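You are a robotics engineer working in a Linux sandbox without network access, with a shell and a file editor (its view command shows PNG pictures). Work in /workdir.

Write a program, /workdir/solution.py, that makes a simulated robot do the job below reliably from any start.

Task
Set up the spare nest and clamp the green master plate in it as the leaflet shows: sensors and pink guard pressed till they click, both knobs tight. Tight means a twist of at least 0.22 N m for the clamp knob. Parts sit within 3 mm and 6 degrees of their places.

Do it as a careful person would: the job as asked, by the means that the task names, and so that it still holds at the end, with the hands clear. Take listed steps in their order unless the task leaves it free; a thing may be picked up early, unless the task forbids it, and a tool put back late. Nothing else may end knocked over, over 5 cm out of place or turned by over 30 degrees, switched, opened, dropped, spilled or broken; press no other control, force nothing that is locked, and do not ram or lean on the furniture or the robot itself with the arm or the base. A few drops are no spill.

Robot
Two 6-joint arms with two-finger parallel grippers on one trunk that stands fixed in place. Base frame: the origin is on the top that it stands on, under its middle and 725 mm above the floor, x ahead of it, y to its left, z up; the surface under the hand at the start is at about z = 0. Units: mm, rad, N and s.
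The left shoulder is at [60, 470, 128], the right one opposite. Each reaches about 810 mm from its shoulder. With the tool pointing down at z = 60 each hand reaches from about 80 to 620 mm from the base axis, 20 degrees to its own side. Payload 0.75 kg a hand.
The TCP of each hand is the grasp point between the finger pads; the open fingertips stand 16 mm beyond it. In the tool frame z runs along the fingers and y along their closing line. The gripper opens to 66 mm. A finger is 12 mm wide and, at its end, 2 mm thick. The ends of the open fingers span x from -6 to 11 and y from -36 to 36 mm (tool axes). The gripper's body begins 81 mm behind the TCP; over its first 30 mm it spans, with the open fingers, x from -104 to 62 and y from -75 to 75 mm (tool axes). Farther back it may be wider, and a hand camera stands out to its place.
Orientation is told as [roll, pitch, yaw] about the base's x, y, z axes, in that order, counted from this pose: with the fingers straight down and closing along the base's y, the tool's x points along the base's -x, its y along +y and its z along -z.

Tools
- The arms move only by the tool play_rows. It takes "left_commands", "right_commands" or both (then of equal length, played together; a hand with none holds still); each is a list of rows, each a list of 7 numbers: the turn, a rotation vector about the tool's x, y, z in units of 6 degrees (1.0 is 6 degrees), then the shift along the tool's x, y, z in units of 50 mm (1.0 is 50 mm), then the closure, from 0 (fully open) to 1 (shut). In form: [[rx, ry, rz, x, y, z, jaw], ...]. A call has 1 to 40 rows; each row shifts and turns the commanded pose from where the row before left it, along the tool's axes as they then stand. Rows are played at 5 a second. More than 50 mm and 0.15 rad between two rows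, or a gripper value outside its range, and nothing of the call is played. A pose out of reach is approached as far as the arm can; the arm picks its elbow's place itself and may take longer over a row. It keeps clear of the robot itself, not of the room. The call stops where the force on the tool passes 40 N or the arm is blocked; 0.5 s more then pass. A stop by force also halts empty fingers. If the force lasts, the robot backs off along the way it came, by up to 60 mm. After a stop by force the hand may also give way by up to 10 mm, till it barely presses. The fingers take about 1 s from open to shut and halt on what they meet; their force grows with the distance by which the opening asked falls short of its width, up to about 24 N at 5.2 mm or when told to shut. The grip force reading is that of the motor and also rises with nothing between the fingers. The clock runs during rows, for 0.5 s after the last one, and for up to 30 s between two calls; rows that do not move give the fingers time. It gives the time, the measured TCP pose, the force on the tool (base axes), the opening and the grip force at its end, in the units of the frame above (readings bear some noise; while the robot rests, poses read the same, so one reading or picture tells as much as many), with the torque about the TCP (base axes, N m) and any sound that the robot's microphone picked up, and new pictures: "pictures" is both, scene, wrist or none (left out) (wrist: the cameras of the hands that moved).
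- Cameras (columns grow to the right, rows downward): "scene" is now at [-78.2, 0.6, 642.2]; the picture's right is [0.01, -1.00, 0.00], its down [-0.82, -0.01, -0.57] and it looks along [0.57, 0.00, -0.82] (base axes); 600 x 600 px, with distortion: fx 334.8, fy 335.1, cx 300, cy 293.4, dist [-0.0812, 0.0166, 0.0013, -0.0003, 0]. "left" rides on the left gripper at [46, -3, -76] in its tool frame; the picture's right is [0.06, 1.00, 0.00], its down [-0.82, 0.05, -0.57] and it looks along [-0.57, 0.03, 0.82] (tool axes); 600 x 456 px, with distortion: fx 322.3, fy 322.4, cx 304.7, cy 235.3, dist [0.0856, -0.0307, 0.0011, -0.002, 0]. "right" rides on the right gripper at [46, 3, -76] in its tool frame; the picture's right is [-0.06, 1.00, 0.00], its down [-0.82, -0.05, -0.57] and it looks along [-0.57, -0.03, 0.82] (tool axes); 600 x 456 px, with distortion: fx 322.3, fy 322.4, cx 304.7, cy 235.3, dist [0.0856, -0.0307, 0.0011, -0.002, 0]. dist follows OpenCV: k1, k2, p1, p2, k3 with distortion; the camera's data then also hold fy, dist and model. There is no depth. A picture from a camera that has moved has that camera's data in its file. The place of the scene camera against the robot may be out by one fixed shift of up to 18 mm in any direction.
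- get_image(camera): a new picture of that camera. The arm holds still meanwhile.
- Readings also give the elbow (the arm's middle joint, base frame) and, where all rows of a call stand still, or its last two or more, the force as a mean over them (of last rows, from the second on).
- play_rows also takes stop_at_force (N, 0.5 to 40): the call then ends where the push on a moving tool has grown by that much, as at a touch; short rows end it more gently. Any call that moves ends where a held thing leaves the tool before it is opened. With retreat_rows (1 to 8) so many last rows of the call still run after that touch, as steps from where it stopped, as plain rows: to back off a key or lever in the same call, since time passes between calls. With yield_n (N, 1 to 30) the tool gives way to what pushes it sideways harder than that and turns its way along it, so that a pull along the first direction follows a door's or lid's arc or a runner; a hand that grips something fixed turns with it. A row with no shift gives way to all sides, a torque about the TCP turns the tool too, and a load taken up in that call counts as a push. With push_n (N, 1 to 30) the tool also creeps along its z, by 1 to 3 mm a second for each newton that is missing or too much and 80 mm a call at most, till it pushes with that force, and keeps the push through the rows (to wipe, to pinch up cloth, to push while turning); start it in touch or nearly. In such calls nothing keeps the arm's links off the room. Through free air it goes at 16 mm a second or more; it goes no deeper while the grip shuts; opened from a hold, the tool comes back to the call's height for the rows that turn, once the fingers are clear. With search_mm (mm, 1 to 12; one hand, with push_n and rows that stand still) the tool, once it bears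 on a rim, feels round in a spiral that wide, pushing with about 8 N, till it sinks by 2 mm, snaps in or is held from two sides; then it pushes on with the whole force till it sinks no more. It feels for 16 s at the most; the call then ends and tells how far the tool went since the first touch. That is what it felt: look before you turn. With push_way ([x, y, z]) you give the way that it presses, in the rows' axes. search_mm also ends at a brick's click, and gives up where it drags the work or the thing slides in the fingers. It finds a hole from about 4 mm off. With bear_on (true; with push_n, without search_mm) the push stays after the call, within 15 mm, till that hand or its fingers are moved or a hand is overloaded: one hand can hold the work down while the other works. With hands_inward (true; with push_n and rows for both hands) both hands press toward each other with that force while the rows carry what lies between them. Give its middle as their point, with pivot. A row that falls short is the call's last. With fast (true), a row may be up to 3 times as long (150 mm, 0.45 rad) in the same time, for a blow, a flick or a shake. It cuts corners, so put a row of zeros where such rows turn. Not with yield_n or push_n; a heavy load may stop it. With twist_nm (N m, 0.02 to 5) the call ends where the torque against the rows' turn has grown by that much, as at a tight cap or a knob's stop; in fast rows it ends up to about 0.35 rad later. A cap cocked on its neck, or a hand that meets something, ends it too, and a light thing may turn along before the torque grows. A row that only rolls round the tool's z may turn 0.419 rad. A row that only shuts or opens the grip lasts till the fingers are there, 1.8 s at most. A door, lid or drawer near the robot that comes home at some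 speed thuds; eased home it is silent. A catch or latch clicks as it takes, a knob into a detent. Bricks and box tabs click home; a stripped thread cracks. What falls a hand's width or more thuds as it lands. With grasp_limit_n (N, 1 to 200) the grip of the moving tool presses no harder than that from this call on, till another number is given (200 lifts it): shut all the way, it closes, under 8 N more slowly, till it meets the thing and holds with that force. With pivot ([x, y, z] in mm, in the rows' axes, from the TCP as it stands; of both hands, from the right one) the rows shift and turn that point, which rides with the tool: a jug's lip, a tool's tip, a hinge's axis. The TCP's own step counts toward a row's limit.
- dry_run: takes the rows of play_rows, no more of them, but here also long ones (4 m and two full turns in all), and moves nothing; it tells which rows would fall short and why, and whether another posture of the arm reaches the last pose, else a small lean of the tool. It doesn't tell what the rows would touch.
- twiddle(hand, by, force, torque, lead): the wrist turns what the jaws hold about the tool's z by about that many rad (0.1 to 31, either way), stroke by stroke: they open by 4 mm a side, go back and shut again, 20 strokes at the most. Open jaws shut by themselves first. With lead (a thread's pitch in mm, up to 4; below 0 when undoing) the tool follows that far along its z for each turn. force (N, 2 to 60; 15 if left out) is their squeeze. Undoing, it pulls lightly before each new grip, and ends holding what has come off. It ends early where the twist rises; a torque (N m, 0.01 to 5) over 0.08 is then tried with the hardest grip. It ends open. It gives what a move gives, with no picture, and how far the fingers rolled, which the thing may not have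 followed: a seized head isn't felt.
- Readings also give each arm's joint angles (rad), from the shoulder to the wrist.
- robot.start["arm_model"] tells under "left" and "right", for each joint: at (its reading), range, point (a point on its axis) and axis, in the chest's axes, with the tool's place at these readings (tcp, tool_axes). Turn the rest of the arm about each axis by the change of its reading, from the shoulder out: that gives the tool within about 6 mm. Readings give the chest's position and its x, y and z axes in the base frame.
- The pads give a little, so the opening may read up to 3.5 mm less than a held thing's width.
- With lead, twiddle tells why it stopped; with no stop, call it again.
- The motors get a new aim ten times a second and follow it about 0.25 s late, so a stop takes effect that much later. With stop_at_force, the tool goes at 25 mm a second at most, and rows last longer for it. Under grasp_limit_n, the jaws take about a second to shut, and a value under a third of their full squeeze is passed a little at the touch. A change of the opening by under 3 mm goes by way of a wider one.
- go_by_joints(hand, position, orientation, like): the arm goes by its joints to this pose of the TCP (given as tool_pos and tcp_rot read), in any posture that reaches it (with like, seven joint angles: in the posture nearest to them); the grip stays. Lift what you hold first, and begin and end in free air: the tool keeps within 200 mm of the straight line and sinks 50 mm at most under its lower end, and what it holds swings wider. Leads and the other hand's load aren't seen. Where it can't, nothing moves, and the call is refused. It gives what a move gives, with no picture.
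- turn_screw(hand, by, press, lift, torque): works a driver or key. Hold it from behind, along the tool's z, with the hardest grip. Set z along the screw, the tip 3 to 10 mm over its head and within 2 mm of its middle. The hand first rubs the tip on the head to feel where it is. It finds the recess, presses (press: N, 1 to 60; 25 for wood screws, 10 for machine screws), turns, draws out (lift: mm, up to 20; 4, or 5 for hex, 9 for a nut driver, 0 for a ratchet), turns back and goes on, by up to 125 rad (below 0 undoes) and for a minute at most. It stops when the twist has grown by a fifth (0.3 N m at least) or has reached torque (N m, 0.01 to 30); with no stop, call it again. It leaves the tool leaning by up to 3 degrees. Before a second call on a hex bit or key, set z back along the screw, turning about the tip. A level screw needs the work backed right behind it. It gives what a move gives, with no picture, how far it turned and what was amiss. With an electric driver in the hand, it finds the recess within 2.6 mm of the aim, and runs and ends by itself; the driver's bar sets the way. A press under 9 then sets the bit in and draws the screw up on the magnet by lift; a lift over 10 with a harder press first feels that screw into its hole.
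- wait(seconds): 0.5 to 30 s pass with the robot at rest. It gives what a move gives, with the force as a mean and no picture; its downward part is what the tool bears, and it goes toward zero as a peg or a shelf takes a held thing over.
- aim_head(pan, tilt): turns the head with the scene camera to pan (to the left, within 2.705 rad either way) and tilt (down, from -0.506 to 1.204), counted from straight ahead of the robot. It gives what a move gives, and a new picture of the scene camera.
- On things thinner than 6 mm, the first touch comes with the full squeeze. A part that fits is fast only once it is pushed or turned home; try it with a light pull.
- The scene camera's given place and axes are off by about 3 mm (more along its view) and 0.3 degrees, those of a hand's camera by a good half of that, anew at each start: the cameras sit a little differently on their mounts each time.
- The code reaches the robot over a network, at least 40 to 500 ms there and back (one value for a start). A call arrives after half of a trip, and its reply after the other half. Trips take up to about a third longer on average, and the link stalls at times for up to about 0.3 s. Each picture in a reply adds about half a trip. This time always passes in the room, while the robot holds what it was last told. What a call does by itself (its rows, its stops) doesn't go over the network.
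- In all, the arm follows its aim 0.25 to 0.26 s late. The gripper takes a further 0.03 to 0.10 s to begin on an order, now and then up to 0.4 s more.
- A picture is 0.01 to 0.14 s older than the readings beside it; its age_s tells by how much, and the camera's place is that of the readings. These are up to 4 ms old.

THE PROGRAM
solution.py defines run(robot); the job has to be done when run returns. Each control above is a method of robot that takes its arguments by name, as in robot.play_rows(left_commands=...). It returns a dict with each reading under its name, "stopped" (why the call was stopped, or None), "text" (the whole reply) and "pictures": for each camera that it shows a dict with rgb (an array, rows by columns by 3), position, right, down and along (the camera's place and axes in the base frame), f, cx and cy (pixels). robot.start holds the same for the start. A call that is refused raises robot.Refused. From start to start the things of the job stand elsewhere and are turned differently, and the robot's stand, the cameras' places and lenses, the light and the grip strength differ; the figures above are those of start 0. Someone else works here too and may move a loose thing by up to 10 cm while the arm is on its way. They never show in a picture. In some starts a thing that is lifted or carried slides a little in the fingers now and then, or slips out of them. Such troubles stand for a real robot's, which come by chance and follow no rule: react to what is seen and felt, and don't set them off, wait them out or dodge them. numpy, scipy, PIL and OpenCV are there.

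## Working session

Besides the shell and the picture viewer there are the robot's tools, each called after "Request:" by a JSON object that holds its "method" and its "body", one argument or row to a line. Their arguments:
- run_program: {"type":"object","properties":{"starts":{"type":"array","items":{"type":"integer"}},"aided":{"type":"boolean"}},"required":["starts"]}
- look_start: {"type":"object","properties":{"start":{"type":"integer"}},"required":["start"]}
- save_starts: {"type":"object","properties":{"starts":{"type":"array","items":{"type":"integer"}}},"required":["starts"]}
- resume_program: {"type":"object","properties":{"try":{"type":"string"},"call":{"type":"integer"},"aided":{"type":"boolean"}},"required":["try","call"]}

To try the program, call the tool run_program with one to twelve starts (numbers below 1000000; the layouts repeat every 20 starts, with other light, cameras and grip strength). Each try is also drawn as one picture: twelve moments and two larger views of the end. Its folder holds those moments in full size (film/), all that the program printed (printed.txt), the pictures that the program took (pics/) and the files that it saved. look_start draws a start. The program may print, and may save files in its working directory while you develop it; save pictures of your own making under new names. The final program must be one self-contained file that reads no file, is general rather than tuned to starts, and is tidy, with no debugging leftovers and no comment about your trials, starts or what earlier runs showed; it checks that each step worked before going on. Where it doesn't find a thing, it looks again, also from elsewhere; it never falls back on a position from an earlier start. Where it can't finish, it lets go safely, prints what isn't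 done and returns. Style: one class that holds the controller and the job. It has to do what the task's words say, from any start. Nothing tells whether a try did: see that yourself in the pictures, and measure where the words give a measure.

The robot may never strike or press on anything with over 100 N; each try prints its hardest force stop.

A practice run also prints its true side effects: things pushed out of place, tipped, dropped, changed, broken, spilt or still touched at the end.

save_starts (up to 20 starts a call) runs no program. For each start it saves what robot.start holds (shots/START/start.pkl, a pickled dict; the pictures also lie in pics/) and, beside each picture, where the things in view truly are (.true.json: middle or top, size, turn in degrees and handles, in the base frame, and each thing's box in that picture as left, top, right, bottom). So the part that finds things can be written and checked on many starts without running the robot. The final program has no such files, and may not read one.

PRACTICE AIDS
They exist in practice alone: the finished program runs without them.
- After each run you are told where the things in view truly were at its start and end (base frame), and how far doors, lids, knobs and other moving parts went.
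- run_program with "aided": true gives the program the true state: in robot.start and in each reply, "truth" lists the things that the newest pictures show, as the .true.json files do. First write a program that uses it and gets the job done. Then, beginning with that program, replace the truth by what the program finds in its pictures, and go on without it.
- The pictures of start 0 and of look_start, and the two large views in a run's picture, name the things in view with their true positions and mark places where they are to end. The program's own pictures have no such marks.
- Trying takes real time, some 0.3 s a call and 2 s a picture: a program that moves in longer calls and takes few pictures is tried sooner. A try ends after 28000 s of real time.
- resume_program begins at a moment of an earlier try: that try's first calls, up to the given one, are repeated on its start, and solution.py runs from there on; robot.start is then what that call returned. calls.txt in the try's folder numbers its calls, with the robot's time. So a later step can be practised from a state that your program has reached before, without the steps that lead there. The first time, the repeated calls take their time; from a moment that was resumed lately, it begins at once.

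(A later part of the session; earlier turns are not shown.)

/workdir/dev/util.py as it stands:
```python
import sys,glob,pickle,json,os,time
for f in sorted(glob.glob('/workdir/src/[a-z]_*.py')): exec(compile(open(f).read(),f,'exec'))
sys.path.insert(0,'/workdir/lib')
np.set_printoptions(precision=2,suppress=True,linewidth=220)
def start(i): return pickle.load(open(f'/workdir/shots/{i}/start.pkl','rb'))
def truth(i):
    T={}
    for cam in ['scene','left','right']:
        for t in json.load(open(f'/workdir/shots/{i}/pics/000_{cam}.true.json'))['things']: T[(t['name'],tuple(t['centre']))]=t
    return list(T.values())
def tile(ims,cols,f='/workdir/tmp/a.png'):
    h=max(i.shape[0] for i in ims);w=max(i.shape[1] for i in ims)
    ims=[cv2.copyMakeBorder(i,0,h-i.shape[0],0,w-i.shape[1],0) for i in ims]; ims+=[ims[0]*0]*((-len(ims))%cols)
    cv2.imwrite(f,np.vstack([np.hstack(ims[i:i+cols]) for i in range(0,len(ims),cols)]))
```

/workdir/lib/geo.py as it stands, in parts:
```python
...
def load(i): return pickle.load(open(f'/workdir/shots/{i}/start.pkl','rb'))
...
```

```bash
cd /workdir && cat lib/ex.py lib/vis.py lib/geo.py tmp/ba.py
```

```text
import numpy as np, pickle, cv2
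from scipy.spatial.transform import Rotation as Rot
np.set_printoptions(precision=3,suppress=True,linewidth=200)
R0=np.diag([-1.,1,-1])
def rpy2R(r): return Rot.from_euler('xyz',r).as_matrix()@R0
def R2rpy(R): return Rot.from_matrix(R@R0).as_euler('xyz')
class Ex:
    def __init__(s,robot):
        s.r=robot; s.last=robot.start; s.log=[('start',{},robot.start)]
        s.cmd={h:(np.array(s.last[h+'_tool_pos'],float),rpy2R(s.last[h+'_tcp_rot'])) for h in('left','right')}
        s.jaw={'left':0.,'right':0.}
    def call(s,name,**k):
        o=getattr(s.r,name)(**k); s.last={**s.last,**o}; s.log.append((name,k,o)); return o
    def pose(s,h): return np.array(s.last[h+'_tool_pos'],float),rpy2R(s.last[h+'_tcp_rot'])
    def rows(s,h,p,R,step=40,rot=0.14,frm=None):
        p0,Ra=frm or s.cmd[h]; p=np.array(p,float)
        w=Rot.from_matrix(Ra.T@R).as_rotvec()
        n=int(max(1,np.ceil(np.linalg.norm(p-p0)/step),np.ceil(np.linalg.norm(w)/rot)))
        out=[];Rk=Ra
        for i in range(n):
            out.append([*(w/n/np.radians(6)),*(Rk.T@(p-p0)/n/50),s.jaw[h]])
            Rk=Rk@Rot.from_rotvec(w/n).as_matrix()
        return [[float(v) for v in r] for r in out]
    def go(s,h,p,R,still=0,step=40,**k):
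        rows=s.rows(h,p,R,step)+[[0,0,0,0,0,0,s.jaw[h]]]*still
        s.cmd[h]=(np.array(p,float),R)
        for i in range(0,len(rows),40):
            o=s.call('play_rows',**{h+'_commands':rows[i:i+40]},**k)
        q,Q=s.pose(h)
        print(h,'t',o['time_s'],'cmd',s.cmd[h][0],R2rpy(R),'err',q-p,Rot.from_matrix(Q@R.T).as_rotvec(),'F',o[h+'_contact_force'],o['stopped'])
        return o
    def save(s): pickle.dump(s.log,open('log.pkl','wb'))
def Rz(a): return Rot.from_rotvec([0,0,a]).as_matrix()
def Ry(a): return Rot.from_rotvec([0,a,0]).as_matrix()
def Rx(a): return Rot.from_rotvec([a,0,0]).as_matrix()
SH={'left':np.array([60,470,128.]),'right':np.array([60,-470,128.])}
LO=np.array([-3.054,-1.815,0.035,-3.054,-1.8326,-3.054]); HI=np.array([3.054,1.2217,3.1067,3.054,2.199,3.054])
def ik(h,p,R):
    w=np.array(p)-199.7*R[:,2]-SH[h]
    q1=np.arctan2(w[1],w[0]); r=np.hypot(w[0],w[1]); d=np.linalg.norm(w)
    a=np.hypot(59.5,300); b=300.; off=np.arctan2(59.5,300)
    c=(d*d-a*a-b*b)/(2*a*b)
    if abs(c)>1: return None
    e=np.arccos(c); q3=e+off
    q2=np.arctan2(r,w[2])-np.arctan2(b*np.sin(e),a+b*np.cos(e))-off
    M=(Rz(q1)@Ry(q2+q3)).T@R
    q5=np.arccos(np.clip(M[2,2],-1,1)); q4=np.arctan2(M[1,2],M[0,2]); q6=np.arctan2(M[2,1],-M[2,0])
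    return np.array([q1,q2,q3,q4,q5,q6])
def ok(h,p,R,m=0.05):
    q=ik(h,p,R)
    return q is not None and np.all(q>LO+m) and np.all(q<HI-m) and q[2]>0.45
def q7(h,q):
    s=1 if h=='right' else -1
    return [s*q[0],q[1],0.,q[2],s*q[3],q[4],s*q[5]]
def viewpose(h,target,dirn,dist,floor=80,q6=0):
    cam=np.array([46,3,-76.]); a=np.array([-0.57,0,0.82]); a=Ry(-0.15)@a/np.linalg.norm(a)
    dirn=np.array(dirn,float);dirn/=np.linalg.norm(dirn)
    best=None
    base=Rot.align_vectors([dirn],[a])[0]
    for t in np.arange(0,6.28,0.1):
        R=(Rot.from_rotvec(dirn*t)*base).as_matrix()
        p=np.array(target)-dirn*dist-R@cam
        if not ok(h,p,R): continue
        q=ik(h,p,R)
        box=np.array([[x,y,z] for x in(-104,70) for y in (-75,75) for z in(-81,-130)]+[[0,36,16],[0,-36,16],[40,0,-220],[-40,0,-220]])@R.T+p
        clear=min(box[:,2].min()-floor,((box-[567,0,0])@[-0.83,0,0.56]+np.where(box[:,1]<-200,100,0)).min(),np.hypot(box[:,0],box[:,1]).min()-70)
        if clear<10 or q[4]<0.2: continue
        c=abs(q[3])*0.3+abs(q[5]-q6)*0.1-min(clear,60)/60
        if best is None or c<best[0]: best=(c,p,R,q,clear)
    return best
def azel(az,el):
    az,el=np.radians([az,el]); return np.array([np.cos(az)*np.cos(el),np.sin(az)*np.cos(el),-np.sin(el)])
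def shots(e,robot,lst,home=True):
    for i,(h,t,az,el,d,fl) in enumerate(lst):
        b=viewpose(h,t,azel(az,el),d,fl)
        if b is None: print('none',i); continue
        if robot.start.get('dry'): print(i,b[1],b[3],b[4]); continue
        try:
            p=e.pose(h)[0]
            if min(p[2],b[1][2])<150: 
                e.cmd[h]=e.pose(h)
                if p[2]<150: e.call('play_rows',**{h+'_commands':e.rows(h,p+[0,0,150-p[2]],e.cmd[h][1])})
            up=max(0,150-b[1][2])
            o=e.call('go_by_joints',hand=h,position=(b[1]+[0,0,up+10]).tolist(),orientation=R2rpy(b[2]).tolist(),like=q7(h,b[3]))
            if up:
                e.cmd[h]=e.pose(h); e.call('play_rows',**{h+'_commands':e.rows(h,b[1],b[2],20)})
        except robot.Refused as x:
            print('refused',i,x); continue
        e.call('get_image',camera=h)
    if home and not robot.start.get('dry'):
        e.cmd[h]=e.pose(h); p=e.cmd[h][0]
        if p[2]<150: e.call('play_rows',**{h+'_commands':e.rows(h,p+[0,0,150-p[2]],e.cmd[h][1])})
        e.call('go_by_joints',hand=h,position=[350,-450 if h=='right' else 450,250],orientation=[0,0,0])
def fk(h,q):
    R=Rz(q[0]); P=[SH[h],SH[h]]; A=[R[:,2],R[:,1],R[:,1]]
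    R=R@Ry(q[1]); p=SH[h]+R@[59.5,0,300]; P.append(p)
    R=R@Ry(q[2]); p=p+R@[0,0,300]; A.append(R[:,2]); R=R@Rz(q[3]); A.append(R[:,1]); R=R@Ry(q[4]); A.append(R[:,2]); R=R@Rz(q[5])
    P+=[p,p,p]; t=p+199.7*R[:,2]; A=np.array(A)
    return t,R,np.vstack([np.cross(A,t-np.array(P)).T,A.T])
def qread(o,h):
    q=np.array(o[h+'_joint angles'])[[0,1,3,4,5,6]]
    return q*([1,1,1,1,1,1] if h=='right' else [-1,1,1,-1,1,-1])
def grav(h,q):
    p,R,J=fk(h,q); w=p-199.7*R[:,2]; e=SH[h]+Rz(q[0])@Ry(q[1])@[59.5,0,300]
    A=J[3:].T; g=np.array([0,0,-9.81e-3]); tau=np.zeros(6)
    ms=[(0.8,SH[h]*.3+e*.7,1),(0.9,(e+w)/2,2),(0.9,w+R[:,2]*90,5)]; O=[SH[h],SH[h],e,w,w,w]
    for m,c,last in ms:
        for j in range(last+1): tau[j]+=A[j]@np.cross(c-O[j],m*g)
    return tau
import numpy as np, cv2
from scipy.spatial.transform import Rotation as Rot
def rv(w): return cv2.Rodrigues(np.asarray(w,float))[0]
def samp(im,uv):
    sh=uv.shape[:-1]; m=uv.reshape(-1,2).astype('f4'); n=len(m); pad=(-n)%1000
    m=np.vstack([m,np.zeros((pad,2),'f4')]).reshape(-1,1000,2)
    o=cv2.remap(im,m,None,cv2.INTER_LINEAR,borderMode=cv2.BORDER_REPLICATE)
    return o.reshape(-1,*im.shape[2:])[:n].reshape(*sh,*im.shape[2:])
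class View:
    def __init__(s,p):
        s.p=p; s.rgb=np.asarray(p['rgb']); s.t=np.array(p['position'],float)
        s.R=Rot.from_matrix(np.array([p['right'],p['down'],p['along']],float).T).as_matrix()
        s.t0,s.R0=s.t.copy(),s.R.copy()
        s.f=np.array([p['f'],p['fy']]); s.c=np.array([p['cx'],p['cy']]); s.d=np.array(p['dist'],float)
        f=s.rgb.astype('f4')+10; s.f32=f
        s.ch=np.dstack([np.log(f.mean(2)),np.log(f[...,0]/f[...,2])])
        s.mask=np.ones(s.rgb.shape[:2],'f4'); s.mask[:2]=s.mask[-2:]=0; s.mask[:,:2]=s.mask[:,-2:]=0
    def pc(s,c):
        z=np.maximum(c[...,2],1e-3); x=c[...,0]/z; y=c[...,1]/z; r=x*x+y*y
        k1,k2,p1,p2,_=s.d; rr=np.minimum(r,2.2); f=1+k1*rr+k2*rr*rr
        return np.clip(np.stack([x*f+2*p1*x*y+p2*(rr+2*x*x)*(r<3),y*f+p1*(rr+2*y*y)*(r<3)+2*p2*x*y],-1)*s.f+s.c,-5000,5000)
    def proj(s,X,R=None,t=None):
        return s.pc((X-(s.t if t is None else t))@(s.R if R is None else R))
    def rays(s,uv):
        K=np.array([[s.f[0],0,s.c[0]],[0,s.f[1],s.c[1]],[0,0,1]])
        n=cv2.undistortPoints(np.array(uv,float).reshape(-1,1,2),K,s.d).reshape(-1,2)
        return np.c_[n,np.ones(len(n))]@s.R.T
    def onplane(s,uv,z):
        d=s.rays(uv); return s.t+d*((z-s.t[2])/d[:,2])[:,None]
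def circ(c,r,n=24):
    a=np.arange(n)*2*np.pi/n; u=np.c_[np.cos(a),np.sin(a),0*a]
    return np.array(c)+r*u,np.c_[-u[:,1],u[:,0],0*a]
def seg(a,b,step=3,skip=2):
    a,b=np.array(a,float),np.array(b,float); L=np.linalg.norm(b-a); u=(b-a)/L
    t=np.linspace(skip,L-skip,max(2,int(round(L/step))))
    return a+t[:,None]*u,np.tile(u,(len(t),1))
def normals(v,X,T):
    uv=v.proj(X); d=v.proj(X+T*0.2)-uv; d/=np.linalg.norm(d,axis=-1,keepdims=True)+1e-9
    return uv,np.stack([-d[...,1],d[...,0]],-1)   # for a ccw outline seen from above: outward
def edges(v,X,T,W,rng):
    uv,n=normals(v,X,T); s=np.arange(-rng-1,rng+1.01,0.5)
    P=uv[:,None]+n[:,None]*s[:,None]; tt=np.stack([n[:,1],-n[:,0]],-1)[:,None]*0.7
    prof=((samp(v.ch,P+tt)+samp(v.ch,P-tt))*W[:,None]).sum(-1)/2
    g=prof[:,2:]-prof[:,:-2]; s=s[1:-1]
    i=1+np.argmax((g*np.exp(-0.5*(s/(rng*1.0))**2))[:,1:-1],1); k=np.arange(len(X))
    a,b,c=g[k,i-1],g[k,i],g[k,i+1]
    off=s[i]+0.5*np.clip(0.5*(a-c)/np.minimum(a-2*b+c,-1e-6),-1,1)
    good=(b>0.04)&(b>=a)&(b>=c)&(samp(v.mask,P[:,[0,len(s)//2,-1]]).min(1)>0.99)
    return uv+n*off[:,None],n,good,b
import numpy as np, cv2, pickle, json
from scipy.spatial.transform import Rotation as Rot
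def load(i): return pickle.load(open(f'/workdir/shots/{i}/start.pkl','rb'))
def K(p): return np.array([[p['f'],0,p['cx']],[0,p['fy'],p['cy']],[0,0,1.]])
def Rc(p): return np.array([p['right'],p['down'],p['along']],float).T
def rays(p,uv):
    n=cv2.undistortPoints(np.array(uv,float).reshape(-1,1,2),K(p),np.array(p['dist'],float)).reshape(-1,2)
    return np.c_[n,np.ones(len(n))]@Rc(p).T
def onplane(p,uv,z):
    d=rays(p,uv); o=np.array(p['position']); return o+d*((z-o[2])/d[:,2])[:,None]
def proj(p,X):
    c=(np.array(X,float).reshape(-1,3)-p['position'])@Rc(p)
    return cv2.projectPoints(c,np.zeros(3),np.zeros(3),K(p),np.array(p['dist'],float))[0].reshape(-1,2)
def tri(ps,uvs):
    A=np.zeros((3,3));b=np.zeros(3)
    for p,uv in zip(ps,uvs):
        d=rays(p,[uv])[0];d/=np.linalg.norm(d);M=np.eye(3)-np.outer(d,d);A+=M;b+=M@p['position']
    return np.linalg.solve(A,b)
def pj(p,X):
    c=(np.asarray(X,float)-p['position'])@Rc(p); x=c[...,0]/c[...,2]; y=c[...,1]/c[...,2]; r=x*x+y*y
    k1,k2,p1,p2,_=p['dist']; f=1+k1*r+k2*r*r
    u=(x*f+2*p1*x*y+p2*(r+2*x*x))*p['f']+p['cx']; v=(y*f+p1*(r+2*y*y)+2*p2*x*y)*p['fy']+p['cy']
    u=np.where((r>2.2)|(c[...,2]<0),-1000,u)
    return np.stack([u,v],-1)
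def ortho(p,x0,x1,y0,y1,z,S):
    yy,xx=np.meshgrid(np.arange(y1,y0,-1/S),np.arange(x1,x0,-1/S))
    uv=pj(p,np.stack([xx,yy,xx*0+z],-1)).astype('f4')
    return cv2.remap(np.ascontiguousarray(p['rgb'][...,::-1]),uv[...,0],uv[...,1],cv2.INTER_CUBIC)
def grid(im,x0,x1,y0,y1,S,st=20):
    for x in range(int(x0//st*st+st),int(x1),st):
        r=int((x1-x)*S); cv2.line(im,(0,r),(8,r),(0,255,255)); cv2.putText(im,str(x),(10,r+4),0,.35,(0,255,255))
    for y in range(int(y0//st*st+st),int(y1),st):
        c=int((y1-y)*S); cv2.line(im,(c,0),(c,8),(0,255,255)); cv2.putText(im,str(y),(c-10,20),0,.35,(0,255,255))
    return im
import sys,pickle; sys.path.insert(0,'lib')
from vis import *; from scipy.optimize import least_squares
np.set_printoptions(precision=2,suppress=True,linewidth=200)
Z=15.
P0=dict(h1=[296,66.5,5.3],h2=[296,-50,5.3],h3=[505,-50,5.3],g1=[539,94.5,4.4],g2=[538.5,5,4.4],s1=[446,0,11],s2=[362,10,11],
 c1=[286,203,2.3],c2=[285,-112,2.3],c3=[539,203,2.3],c4=[538,-112,2.3],cw=[5.6],R=[333,187,22,24],
 p1=[501,99,7.5,36.5],p2=[419,112.5,9.5,28.5],p3=[335.5,122.5,11.5,20.5],o=[410.5,45.5,143.5,174.5])
keys=list(P0); x0=np.concatenate([P0[k] for k in keys]).astype(float)
def unpack(x):
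    o={};i=0
    for k in keys: o[k]=x[i:i+len(P0[k])]; i+=len(P0[k])
    return o
def model(x):
    P=unpack(x); E=[]
    def add(k,XT,w): E.append((*XT,np.tile(w,(len(XT[0]),1)),[k]*len(XT[0])))
    for k in('h1','h2','h3','g1','g2'): add(k,circ([*P[k][:2],Z],P[k][2]),[1,0])
    for k in('s1','s2'): add(k,circ([*P[k][:2],Z],P[k][2],36),[0,-.6])
    for k in('c1','c2','c3','c4'): add(k,circ([*P[k][:2],Z],P[k][2],12),[1,0]); add('cw',circ([*P[k][:2],Z],P['cw'][0],20),[-1,0])
    add('R',circ([*P['R'][:2],Z],P['R'][2],30),[-1,0]); add('R',circ([*P['R'][:2],Z],P['R'][3],30),[1,0])
    for k in('p1','p2','p3','o'):
        x_,y_,a,b=P[k]; C=np.array([[x_-a,y_-b,Z],[x_+a,y_-b,Z],[x_+a,y_+b,Z],[x_-a,y_+b,Z]])
        for i in range(4):
            a,b=C[i],C[(i+1)%4]; n={'p1':(4,16),'p2':(5,12),'p3':(6,10),'o':(24,24)}[k][i%2]
            t=np.linspace(.1,.9,n)[:,None]; add(k+str(i),(a+t*(b-a),np.tile((b-a)/np.linalg.norm(b-a),(n,1))),[-1,0] if k=='o' else [1,0])
    return [np.concatenate([e[i] for e in E]) for i in range(4)]
def fingermask(v):
    m=np.zeros(v.mask.shape,np.uint8)
    cv2.fillPoly(m,[np.array([(0,215),(200,148),(218,195),(110,456),(0,456)]),np.array([(600,185),(415,148),(398,195),(490,456),(600,456)])],1)
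    v.mask[m>0]=0
def coarse(v,X,T,W,piv,span,step):
    s=max(1.,step*322*0.5); B=cv2.GaussianBlur(v.ch,(0,0),s); best=None
    g=np.arange(-span,span+1e-6,step); ws=np.array(np.meshgrid(g,g,g)).reshape(3,-1).T
    uv,n=normals(v,X,T); sc=[]
    for w in ws:
        Q=rv(w); u=v.proj(X,Q@v.R,piv+Q@(v.t-piv))
        d=((samp(B,u+n*s)-samp(B,u-n*s))*W).sum(1)
        sc.append((np.clip(d,-.25,.25)*samp(v.mask,u)).sum())
    Q=rv(ws[np.argmax(sc)]); v.R,v.t=Q@v.R,piv+Q@(v.t-piv)
def refine(v,X,T,W,rngs=(8,6,4,3,2,2)):
    for r in rngs:
        e,n,g,b=edges(v,X,T,W,r); R,t=v.R,v.t
        f=lambda z:np.r_[((v.proj(X[g],rv(z[:3])@R,t+z[3:])-e[g])*n[g]).sum(1),(t+z[3:]-v.t0)/30]
        z=least_squares(f,np.zeros(6),loss='cauchy',f_scale=r/5,x_scale=[.01]*3+[1]*3).x
        v.R,v.t=rv(z[:3])@R,t+z[3:]
    res=f(z)[:-3]; return (abs(res)<.7).sum(),len(res),np.median(abs(res))
def draw(v,X):
    im=cv2.resize(v.rgb[...,::-1],None,fx=1,fy=1)
    for u in v.proj(X): cv2.circle(im,tuple(np.round(u*8).astype(int)),4,(0,255,0),-1,cv2.LINE_AA,3)
    return im
if __name__=='__main__':
    L=pickle.load(open('runs/005_start0/log.pkl','rb')); X,T,W,N=model(x0); V=[]; k=0
    for n,a,o in L:
        if n!='get_image': last=o; continue
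        k+=1
        if not(k<=9 or 20<=k<=27): continue
        h=a['camera']; v=View(o['pictures'][h]); fingermask(v); v.h=h; v.o=last
        piv=np.array(last[h+'_tool_pos']); coarse(v,X,T,W,piv,.12,.02); coarse(v,X,T,W,piv,.02,.007)
        print(k,h,refine(v,X,T,W),v.t-v.t0,np.degrees(Rot.from_matrix(v.R@v.R0.T).as_rotvec())); V.append(v)
    pickle.dump(V,open('tmp/V.pkl','wb'))
    ims=[cv2.resize(draw(v,X),None,fx=.5,fy=.5,interpolation=cv2.INTER_AREA) for v in V]; ims+=[ims[0]*0]*(18-len(ims))
    cv2.imwrite('tmp/a.png',np.vstack([np.hstack(ims[i:i+6]) for i in (0,6,12)]))
```

```bash
cd /workdir && cat tmp/ba2.py tmp/err.py; ls start0/pics runs/005_start0 runs/005_start0/pics | head -80; cat shots/0/pics/000_scene.true.json | head -c 3000
```

```text
import sys; sys.path.insert(0,'tmp')
from ba import *
from scipy.sparse import lil_matrix
V=pickle.load(open('tmp/V.pkl','rb')); X,T,W,N=model(x0)
for i in (11,13,14):
    v=V[i]; v.R=V[12].R@V[12].R0.T@v.R0; v.t=v.t0+V[12].t-V[12].t0
    piv=np.array(v.o['left_tool_pos']); coarse(v,X,T,W,piv,.02,.007); print(refine(v,X,T,W))
x=x0.copy(); nm=len(x)
for it in range(4):
    X,T,W,N=model(x); obs=[edges(v,X,T,W,3 if it<2 else 2) for v in V]
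    def f(z):
        X=model(z[:nm])[0]; o=[(z[:nm]-x0)*0.1]
        for i,(v,(e,n,g,b)) in enumerate(zip(V,obs)):
            y=z[nm+6*i:nm+6*i+6]; o.append(((v.proj(X[g],rv(y[:3]/300)@v.R,v.t+y[3:])-e[g])*n[g]).sum(1))
        return np.concatenate(o)
    r=least_squares(f,np.r_[x,np.zeros(6*len(V))],loss='cauchy',f_scale=.3,max_nfev=12); x=r.x[:nm]
    for i,v in enumerate(V): y=r.x[nm+6*i:nm+6*i+6]; v.R=rv(y[:3]/300)@v.R; v.t=v.t+y[3:]
    print(np.median(abs(r.fun[nm:])))
for k,v in unpack(x).items(): print(k,v)
names=np.concatenate([N[g] for e,n,g,b in obs]); res=r.fun[nm:]; st=np.concatenate([b[g] for e,n,g,b in obs])
print([(str(k),round(float(np.median(abs(res[names==k]))),2),round(float(np.median(st[names==k])),2)) for k in sorted(set(N))])
for v in V:
    tcp=np.array(v.o[v.h+'_tool_pos']); Q=v.R@v.R0.T
    print(v.h,'tcp err',Q@(tcp-v.t0)+v.t-tcp,'rot',np.degrees(Rot.from_matrix(Q).as_rotvec()),'q',np.array(v.o[v.h+'_joint angles'])[[0,1,3,4,5,6]])
pickle.dump((V,x),open('tmp/V2.pkl','wb'))
import sys; sys.path.insert(0,'tmp')
from ba import *
from ex import *
np.set_printoptions(precision=2)
V,x=pickle.load(open('tmp/V2.pkl','rb'))
def grav(h,q):
    p,R,J=fk(h,q); w=p-199.7*R[:,2]; e=SH[h]+Rz(q[0])@Ry(q[1])@[59.5,0,300]
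    A=J[3:].T; g=np.array([0,0,-9.81e-3]); tau=np.zeros(6)
    ms=[(0.8,SH[h]*.3+e*.7,1),(0.9,(e+w)/2,2),(0.9,w+R[:,2]*90,5)]; O=[SH[h],SH[h],e,w,w,w]
    for m,c,last in ms:
        for j in range(last+1): tau[j]+=A[j]@np.cross(c-O[j],m*g)
    return tau
for h in('right','left'):
  S=[v for v in V if v.h==h]
  for name,sig in dict(off=[.05]*6+[1e-6]*6+[1e-3]*3+[1e-6]*3+[1e-3]*3,offcam=[.05]*6+[1e-6]*6+[2]*3+[.003]*3+[1e-3]*3,offcamnest=[.05]*6+[1e-6]*6+[2]*3+[.003]*3+[5]*3,tool=[.05]*6+[1e-6]*6+[20]*3+[.1]*3+[5]*3,flex=[.05]*6+[.01]*6+[2]*3+[.003]*3+[5]*3,all=[.05]*6+[.01]*6+[20]*3+[.1]*3+[5]*3).items():
    sig=np.array(sig)
    def f(z):
        z=z*sig;o=[]
        for v in S:
            q=qread(v.o,h); p,R,_=fk(h,q); p2,R2,_=fk(h,q+z[:6]+z[6:12]*grav(h,q))
            ct=R.T@(v.t0-p); cR=R.T@v.R0
            Rc=R2@rv(z[15:18])@cR; t=p2+R2@(ct+z[12:15])+z[18:21]
            tc=cR.T@(-ct)
            o.append(np.r_[(t+Rc@tc-v.t-v.R@tc)/.4,Rot.from_matrix(Rc@v.R.T).as_rotvec()/.003])
        return np.r_[np.concatenate(o),z/sig]
    r=least_squares(f,np.zeros(21)); e=r.fun[:-21].reshape(-1,6); z=r.x*sig
    print(h,name,'rms',e[:,:3].std(0)*.4,np.degrees(e[:,3:].std(0)*.003),'dq',np.degrees(z[:6]),'flex',np.degrees(z[7:11]),'cam',z[12:15],np.degrees(z[15:18]),'nest',z[18:])
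runs/005_start0:
calls.txt
film
film.png
log.pkl
pics
printed.txt
solution.py

runs/005_start0/pics:
000_left.json
000_left.png
000_right.json
000_right.png
000_scene.json
000_scene.png
002_right.json
002_right.png
004_right.json
004_right.png
008_right.json
008_right.png
013_right.json
013_right.png
017_right.json
017_right.png
022_right.json
022_right.png
027_right.json
027_right.png
032_right.json
032_right.png
036_right.json
036_right.png
041_right.json
041_right.png
046_right.json
046_right.png
051_right.json
051_right.png
056_right.json
056_right.png
061_right.json
061_right.png
065_right.json
065_right.png
070_right.json
070_right.png
075_right.json
075_right.png
080_right.json
080_right.png
085_right.json
085_right.png
090_left.json
090_left.png
092_left.json
092_left.png
096_left.json
096_left.png
101_left.json
101_left.png
105_left.json
105_left.png
110_left.json
110_left.png
115_left.json
115_left.png
119_left.json
119_left.png
123_left.json
123_left.png
125_left.json
125_left.png
127_left.json
127_left.png
131_left.json
131_left.png
135_left.json
135_left.png
{"time_s": 0.0, "things": [{"name": "nest pin", "centre": [276.0, -388.0, 29.0], "size": [27.0, 27.0, 58.0], "yaw": 64.0, "tilt": 0, "foot_top_z": [0.0, 59.0], "box": [472, 309, 489, 326]}, {"name": "nest pin", "centre": [235.0, -103.0, 29.0], "size": [27.0, 27.0, 58.0], "yaw": 138.0, "tilt": 0, "foot_top_z": [0.0, 59.0], "box": [347, 325, 359, 343]}, {"name": "nest pin", "centre": [329.0, -303.0, 29.0], "size": [27.0, 27.0, 58.0], "yaw": 164.0, "tilt": 0, "foot_top_z": [0.0, 59.0], "box": [430, 288, 445, 306]}, {"name": "guide post", "centre": [533.0, -311.0, 41.0], "size": [16.0, 16.0, 71.0], "yaw": -90.0, "tilt": 0, "foot_top_z": [5.0, 76.0], "box": [419, 217, 430, 238]}, {"name": "guide post", "centre":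 [533.0, -369.0, 41.0], "size": [16.0, 16.0, 71.0], "yaw": -90.0, "tilt": 0, "foot_top_z": [5.0, 76.0], "box": [440, 217, 453, 238]}, {"name": "long rest block", "centre": [322.0, -223.0, 25.0], "size": [72.0, 14.0, 50.0], "yaw": 94.0, "tilt": 0, "foot_top_z": [0.0, 50.0], "box": [385, 291, 423, 309]}, {"name": "medium rest block", "centre": [286.0, -473.0, 25.0], "size": [56.0, 18.0, 50.0], "yaw": 49.0, "tilt": 0, "foot_top_z": [0.0, 50.0], "box": [498, 300, 534, 329]}, {"name": "short rest block", "centre": [619.0, -430.0, 25.0], "size": [40.0, 22.0, 50.0], "yaw": -171.0, "tilt": 0, "foot_top_z": [0.0, 50.0], "box": [449, 200, 469, 223]}, {"name": "clamp pillar", "centre": [183.0, -129.0, 22.0], "size": [53.0, 24.0, 43.0], "yaw": 99.0, "tilt": 0, "foot_top_z": [0.0, 43.0], "box": [353, 346, 384, 369]}, {"name": "clamp finger", "centre": [92.0, -129.0, 5.0], "size": [71.0, 22.0, 10.0], "yaw": -132.0, "tilt": 0, "foot_top_z": [0.0, 10.0], "box": [352, 389, 391, 423]}, {"name": "brass collar", "centre": [505.0, -500.0, 5.0], "size": [22.0, 22.0, 9.0], "yaw": -103.0, "tilt": 0, "foot_top_z": [0.0, 9.0], "box": [487, 244, 497, 252]}, {"name": "clamp pillar", "centre": [191.0, 154.0, 22.0], "size": [53.0, 24.0, 43.0], "yaw": 174.0, "tilt": 0, "foot_top_z": [0.0, 43.0], "box": [217, 336, 238, 370]}, {"name": "clamp finger", "centre": [119.0, -275.0, 5.0], "size": [71.0, 22.0, 10.0], "yaw": 72.0, "tilt": 0, "foot_top_z": [0.0, 10.0], "box": [425, 380, 463, 403]}, {"name": "brass collar", "centre": [667.0, -221.0, 5.0], "size": [22.0, 22.0, 9.0], "yaw": 161.0, "tilt": 0, "foot_top_z": [0.0, 9.0], "box": [377, 201, 385, 208]}, {"name": "green master plate", "centre": [366.0, 380.0, 48.0], "size": [223.0, 323.0, 15.0], "yaw": -90.0, "tilt": 0, "foot_top_z": [40.0, 55.0], "box": [67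, 226, 199, 341]}, {"name": "orange sensor", "centre": [326.0, -403.0, 23.0], "size": [18.0, 18.0, 45.0], "yaw": -132.0, "tilt": 0, "foot_top_z": [0.0, 45.0], "box": [473, 291, 489, 307]}]}
```

View /workdir/start0/pics/000_scene.png

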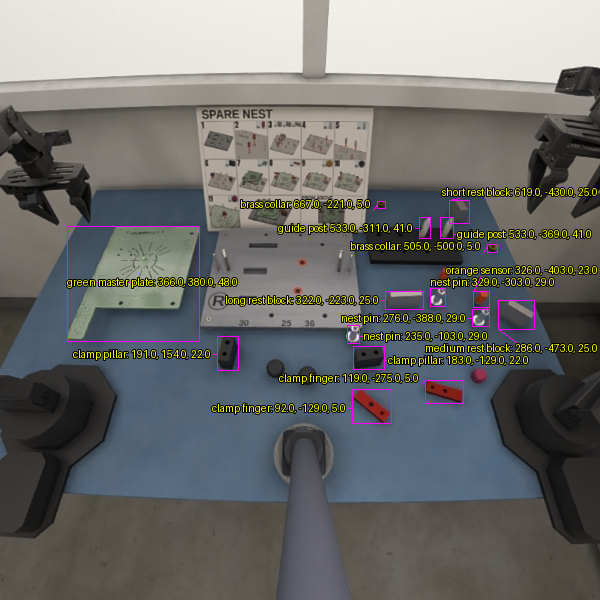

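View /workdir/tmp/leaflet.png

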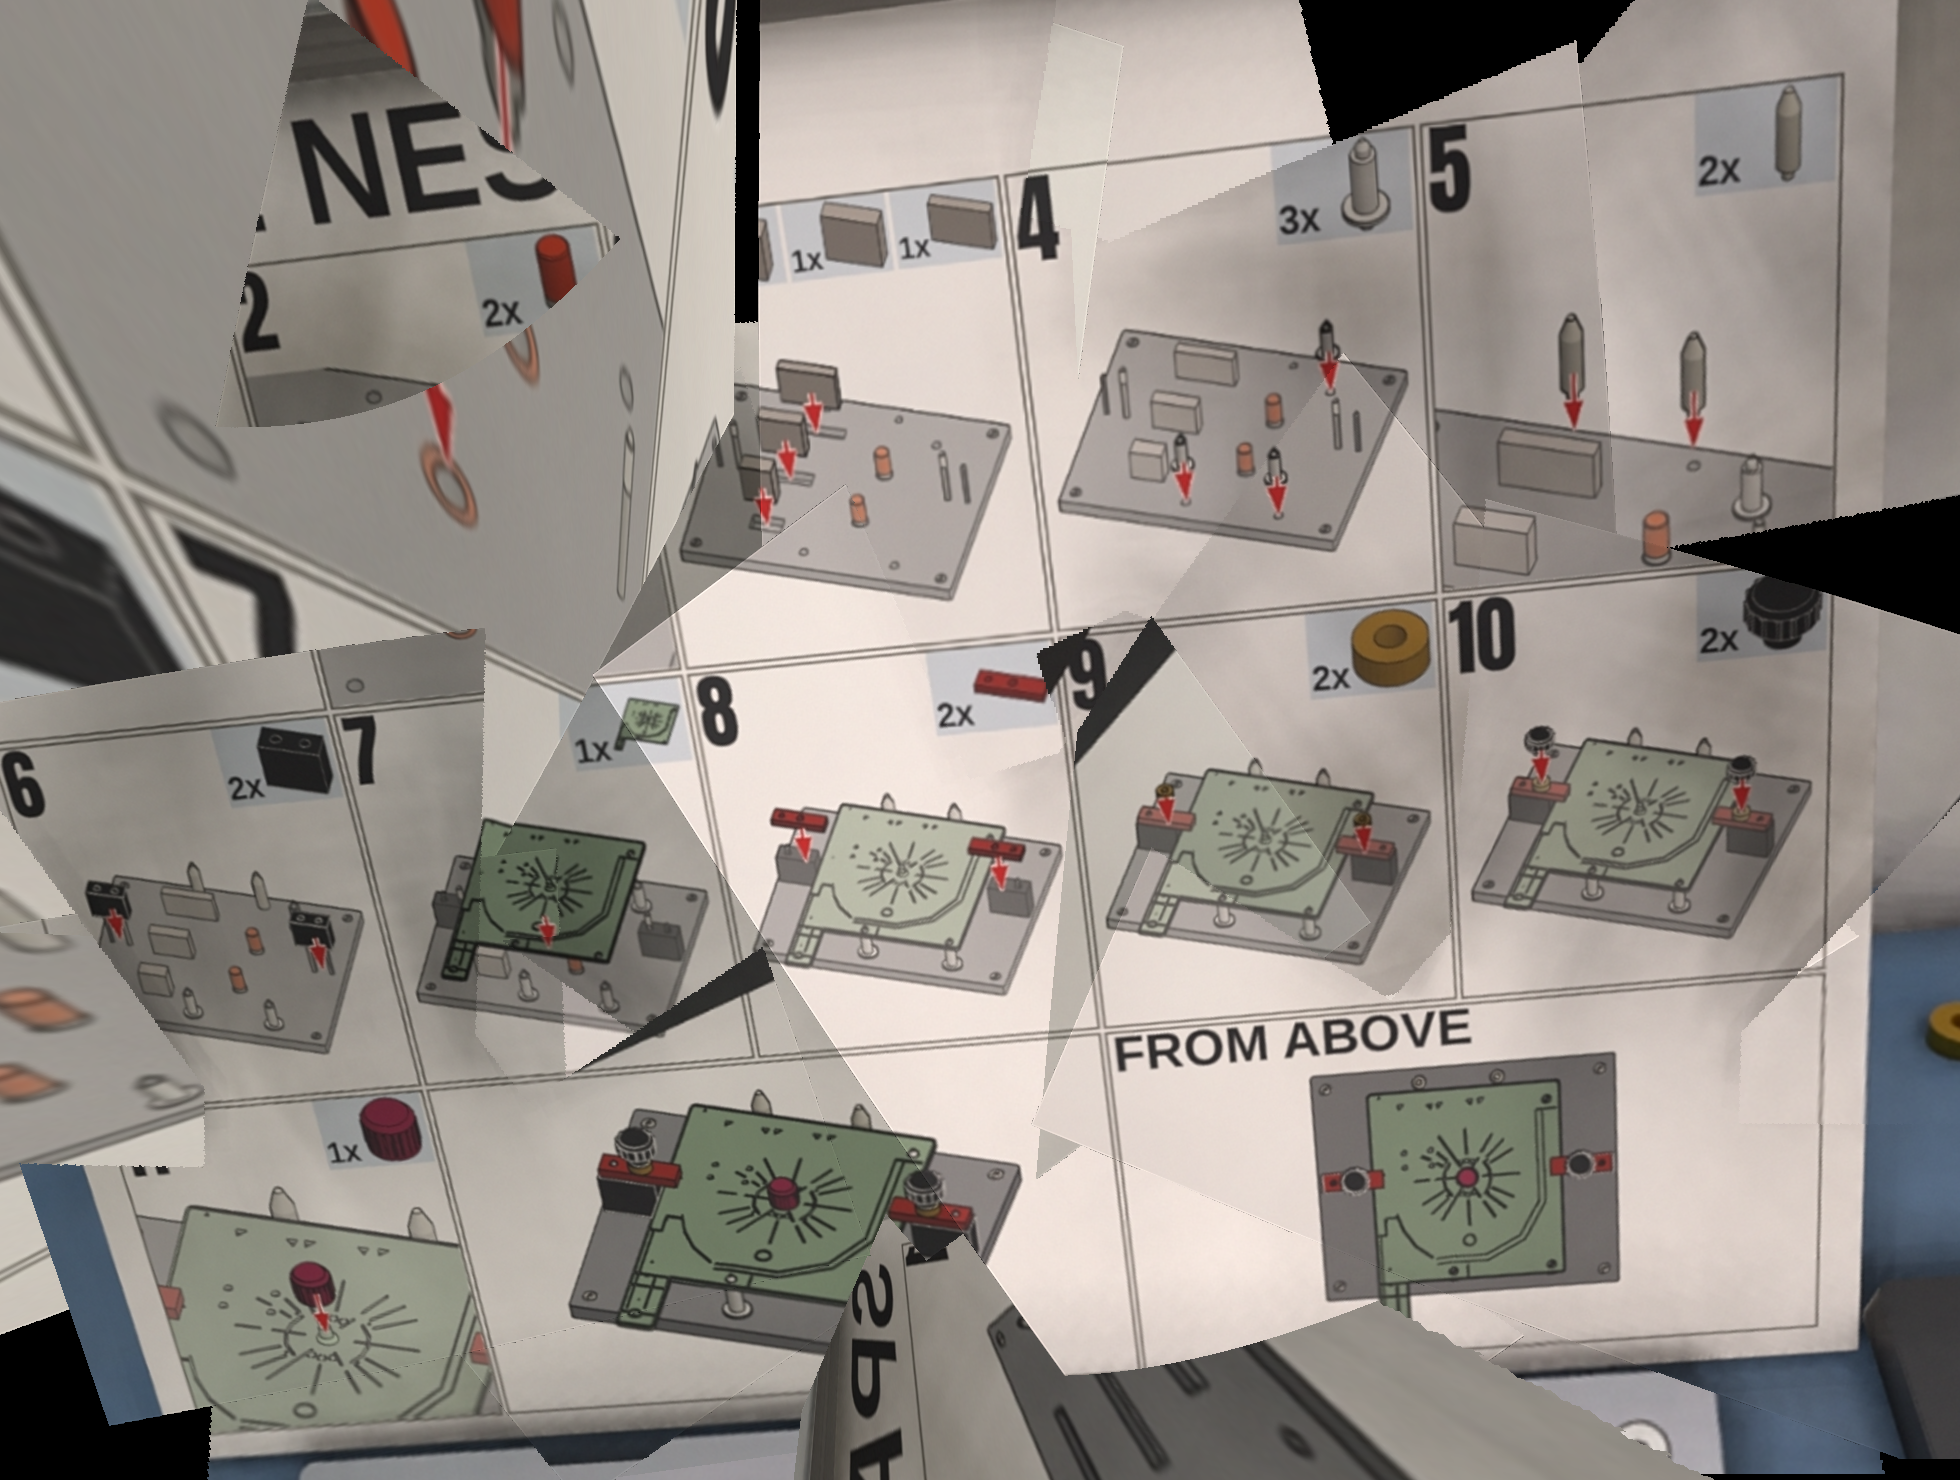

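```bash
cd /workdir && cat > tmp/v1.py <<'E'
exec(open('dev/util.py').read())
L=pickle.load(open('runs/005_start0/log.pkl','rb'))
P=[(a['camera'],o['pictures'][a['camera']]) for n,a,o in L if n=='get_image']
tile([np.ascontiguousarray(p['rgb'][::-1,::-1,::-1]) for h,p in P[9:19]]+[np.ascontiguousarray(P[i][1]['rgb'][::-1,::-1,::-1]) for i in (33,5)],3)
E
python tmp/v1.py
```

```text
(no output)
```

View /workdir/tmp/a.png

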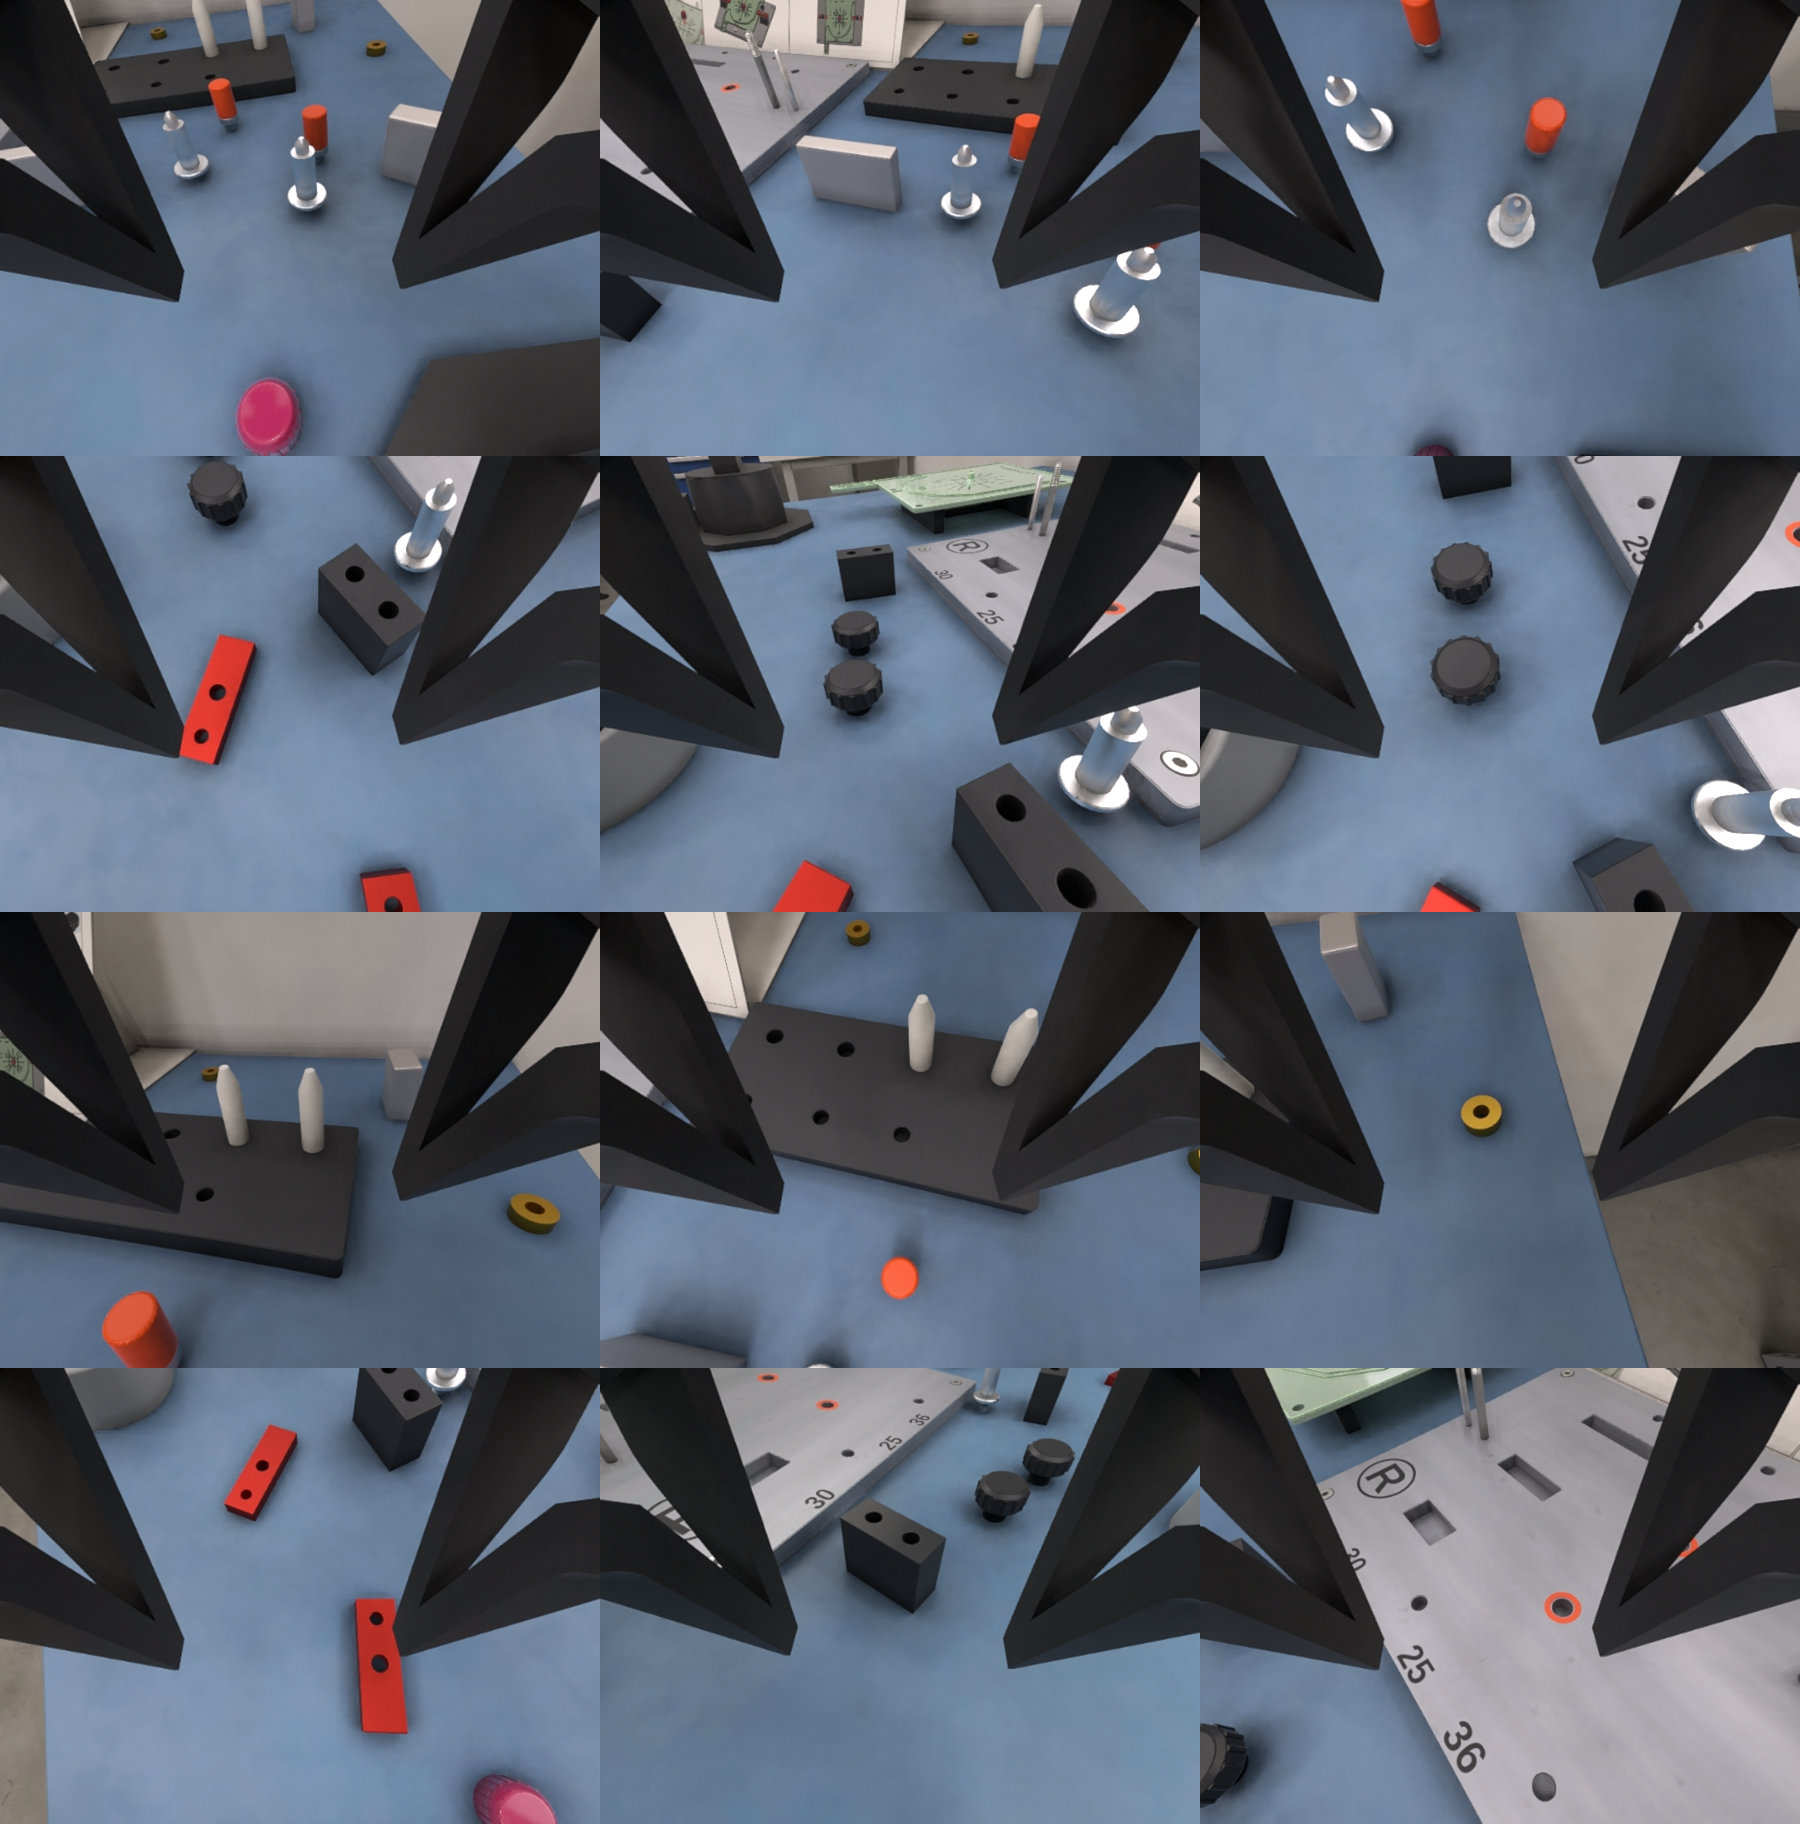

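```bash
cd /workdir && cat > tmp/v2.py <<'E'
exec(open('dev/util.py').read())
L=pickle.load(open('runs/005_start0/log.pkl','rb'))
P=[o['pictures'][a['camera']] for n,a,o in L if n=='get_image']
I=[np.ascontiguousarray(p['rgb'][::-1,::-1,::-1]) for p in P]
tile([cv2.putText(cv2.resize(I[i],None,fx=.66,fy=.66,interpolation=cv2.INTER_AREA),str(i),(5,20),0,.7,(0,255,255),2) for i in list(range(0,9))+list(range(19,33))],5)
E
python tmp/v2.py
```

```text
(no output)
```

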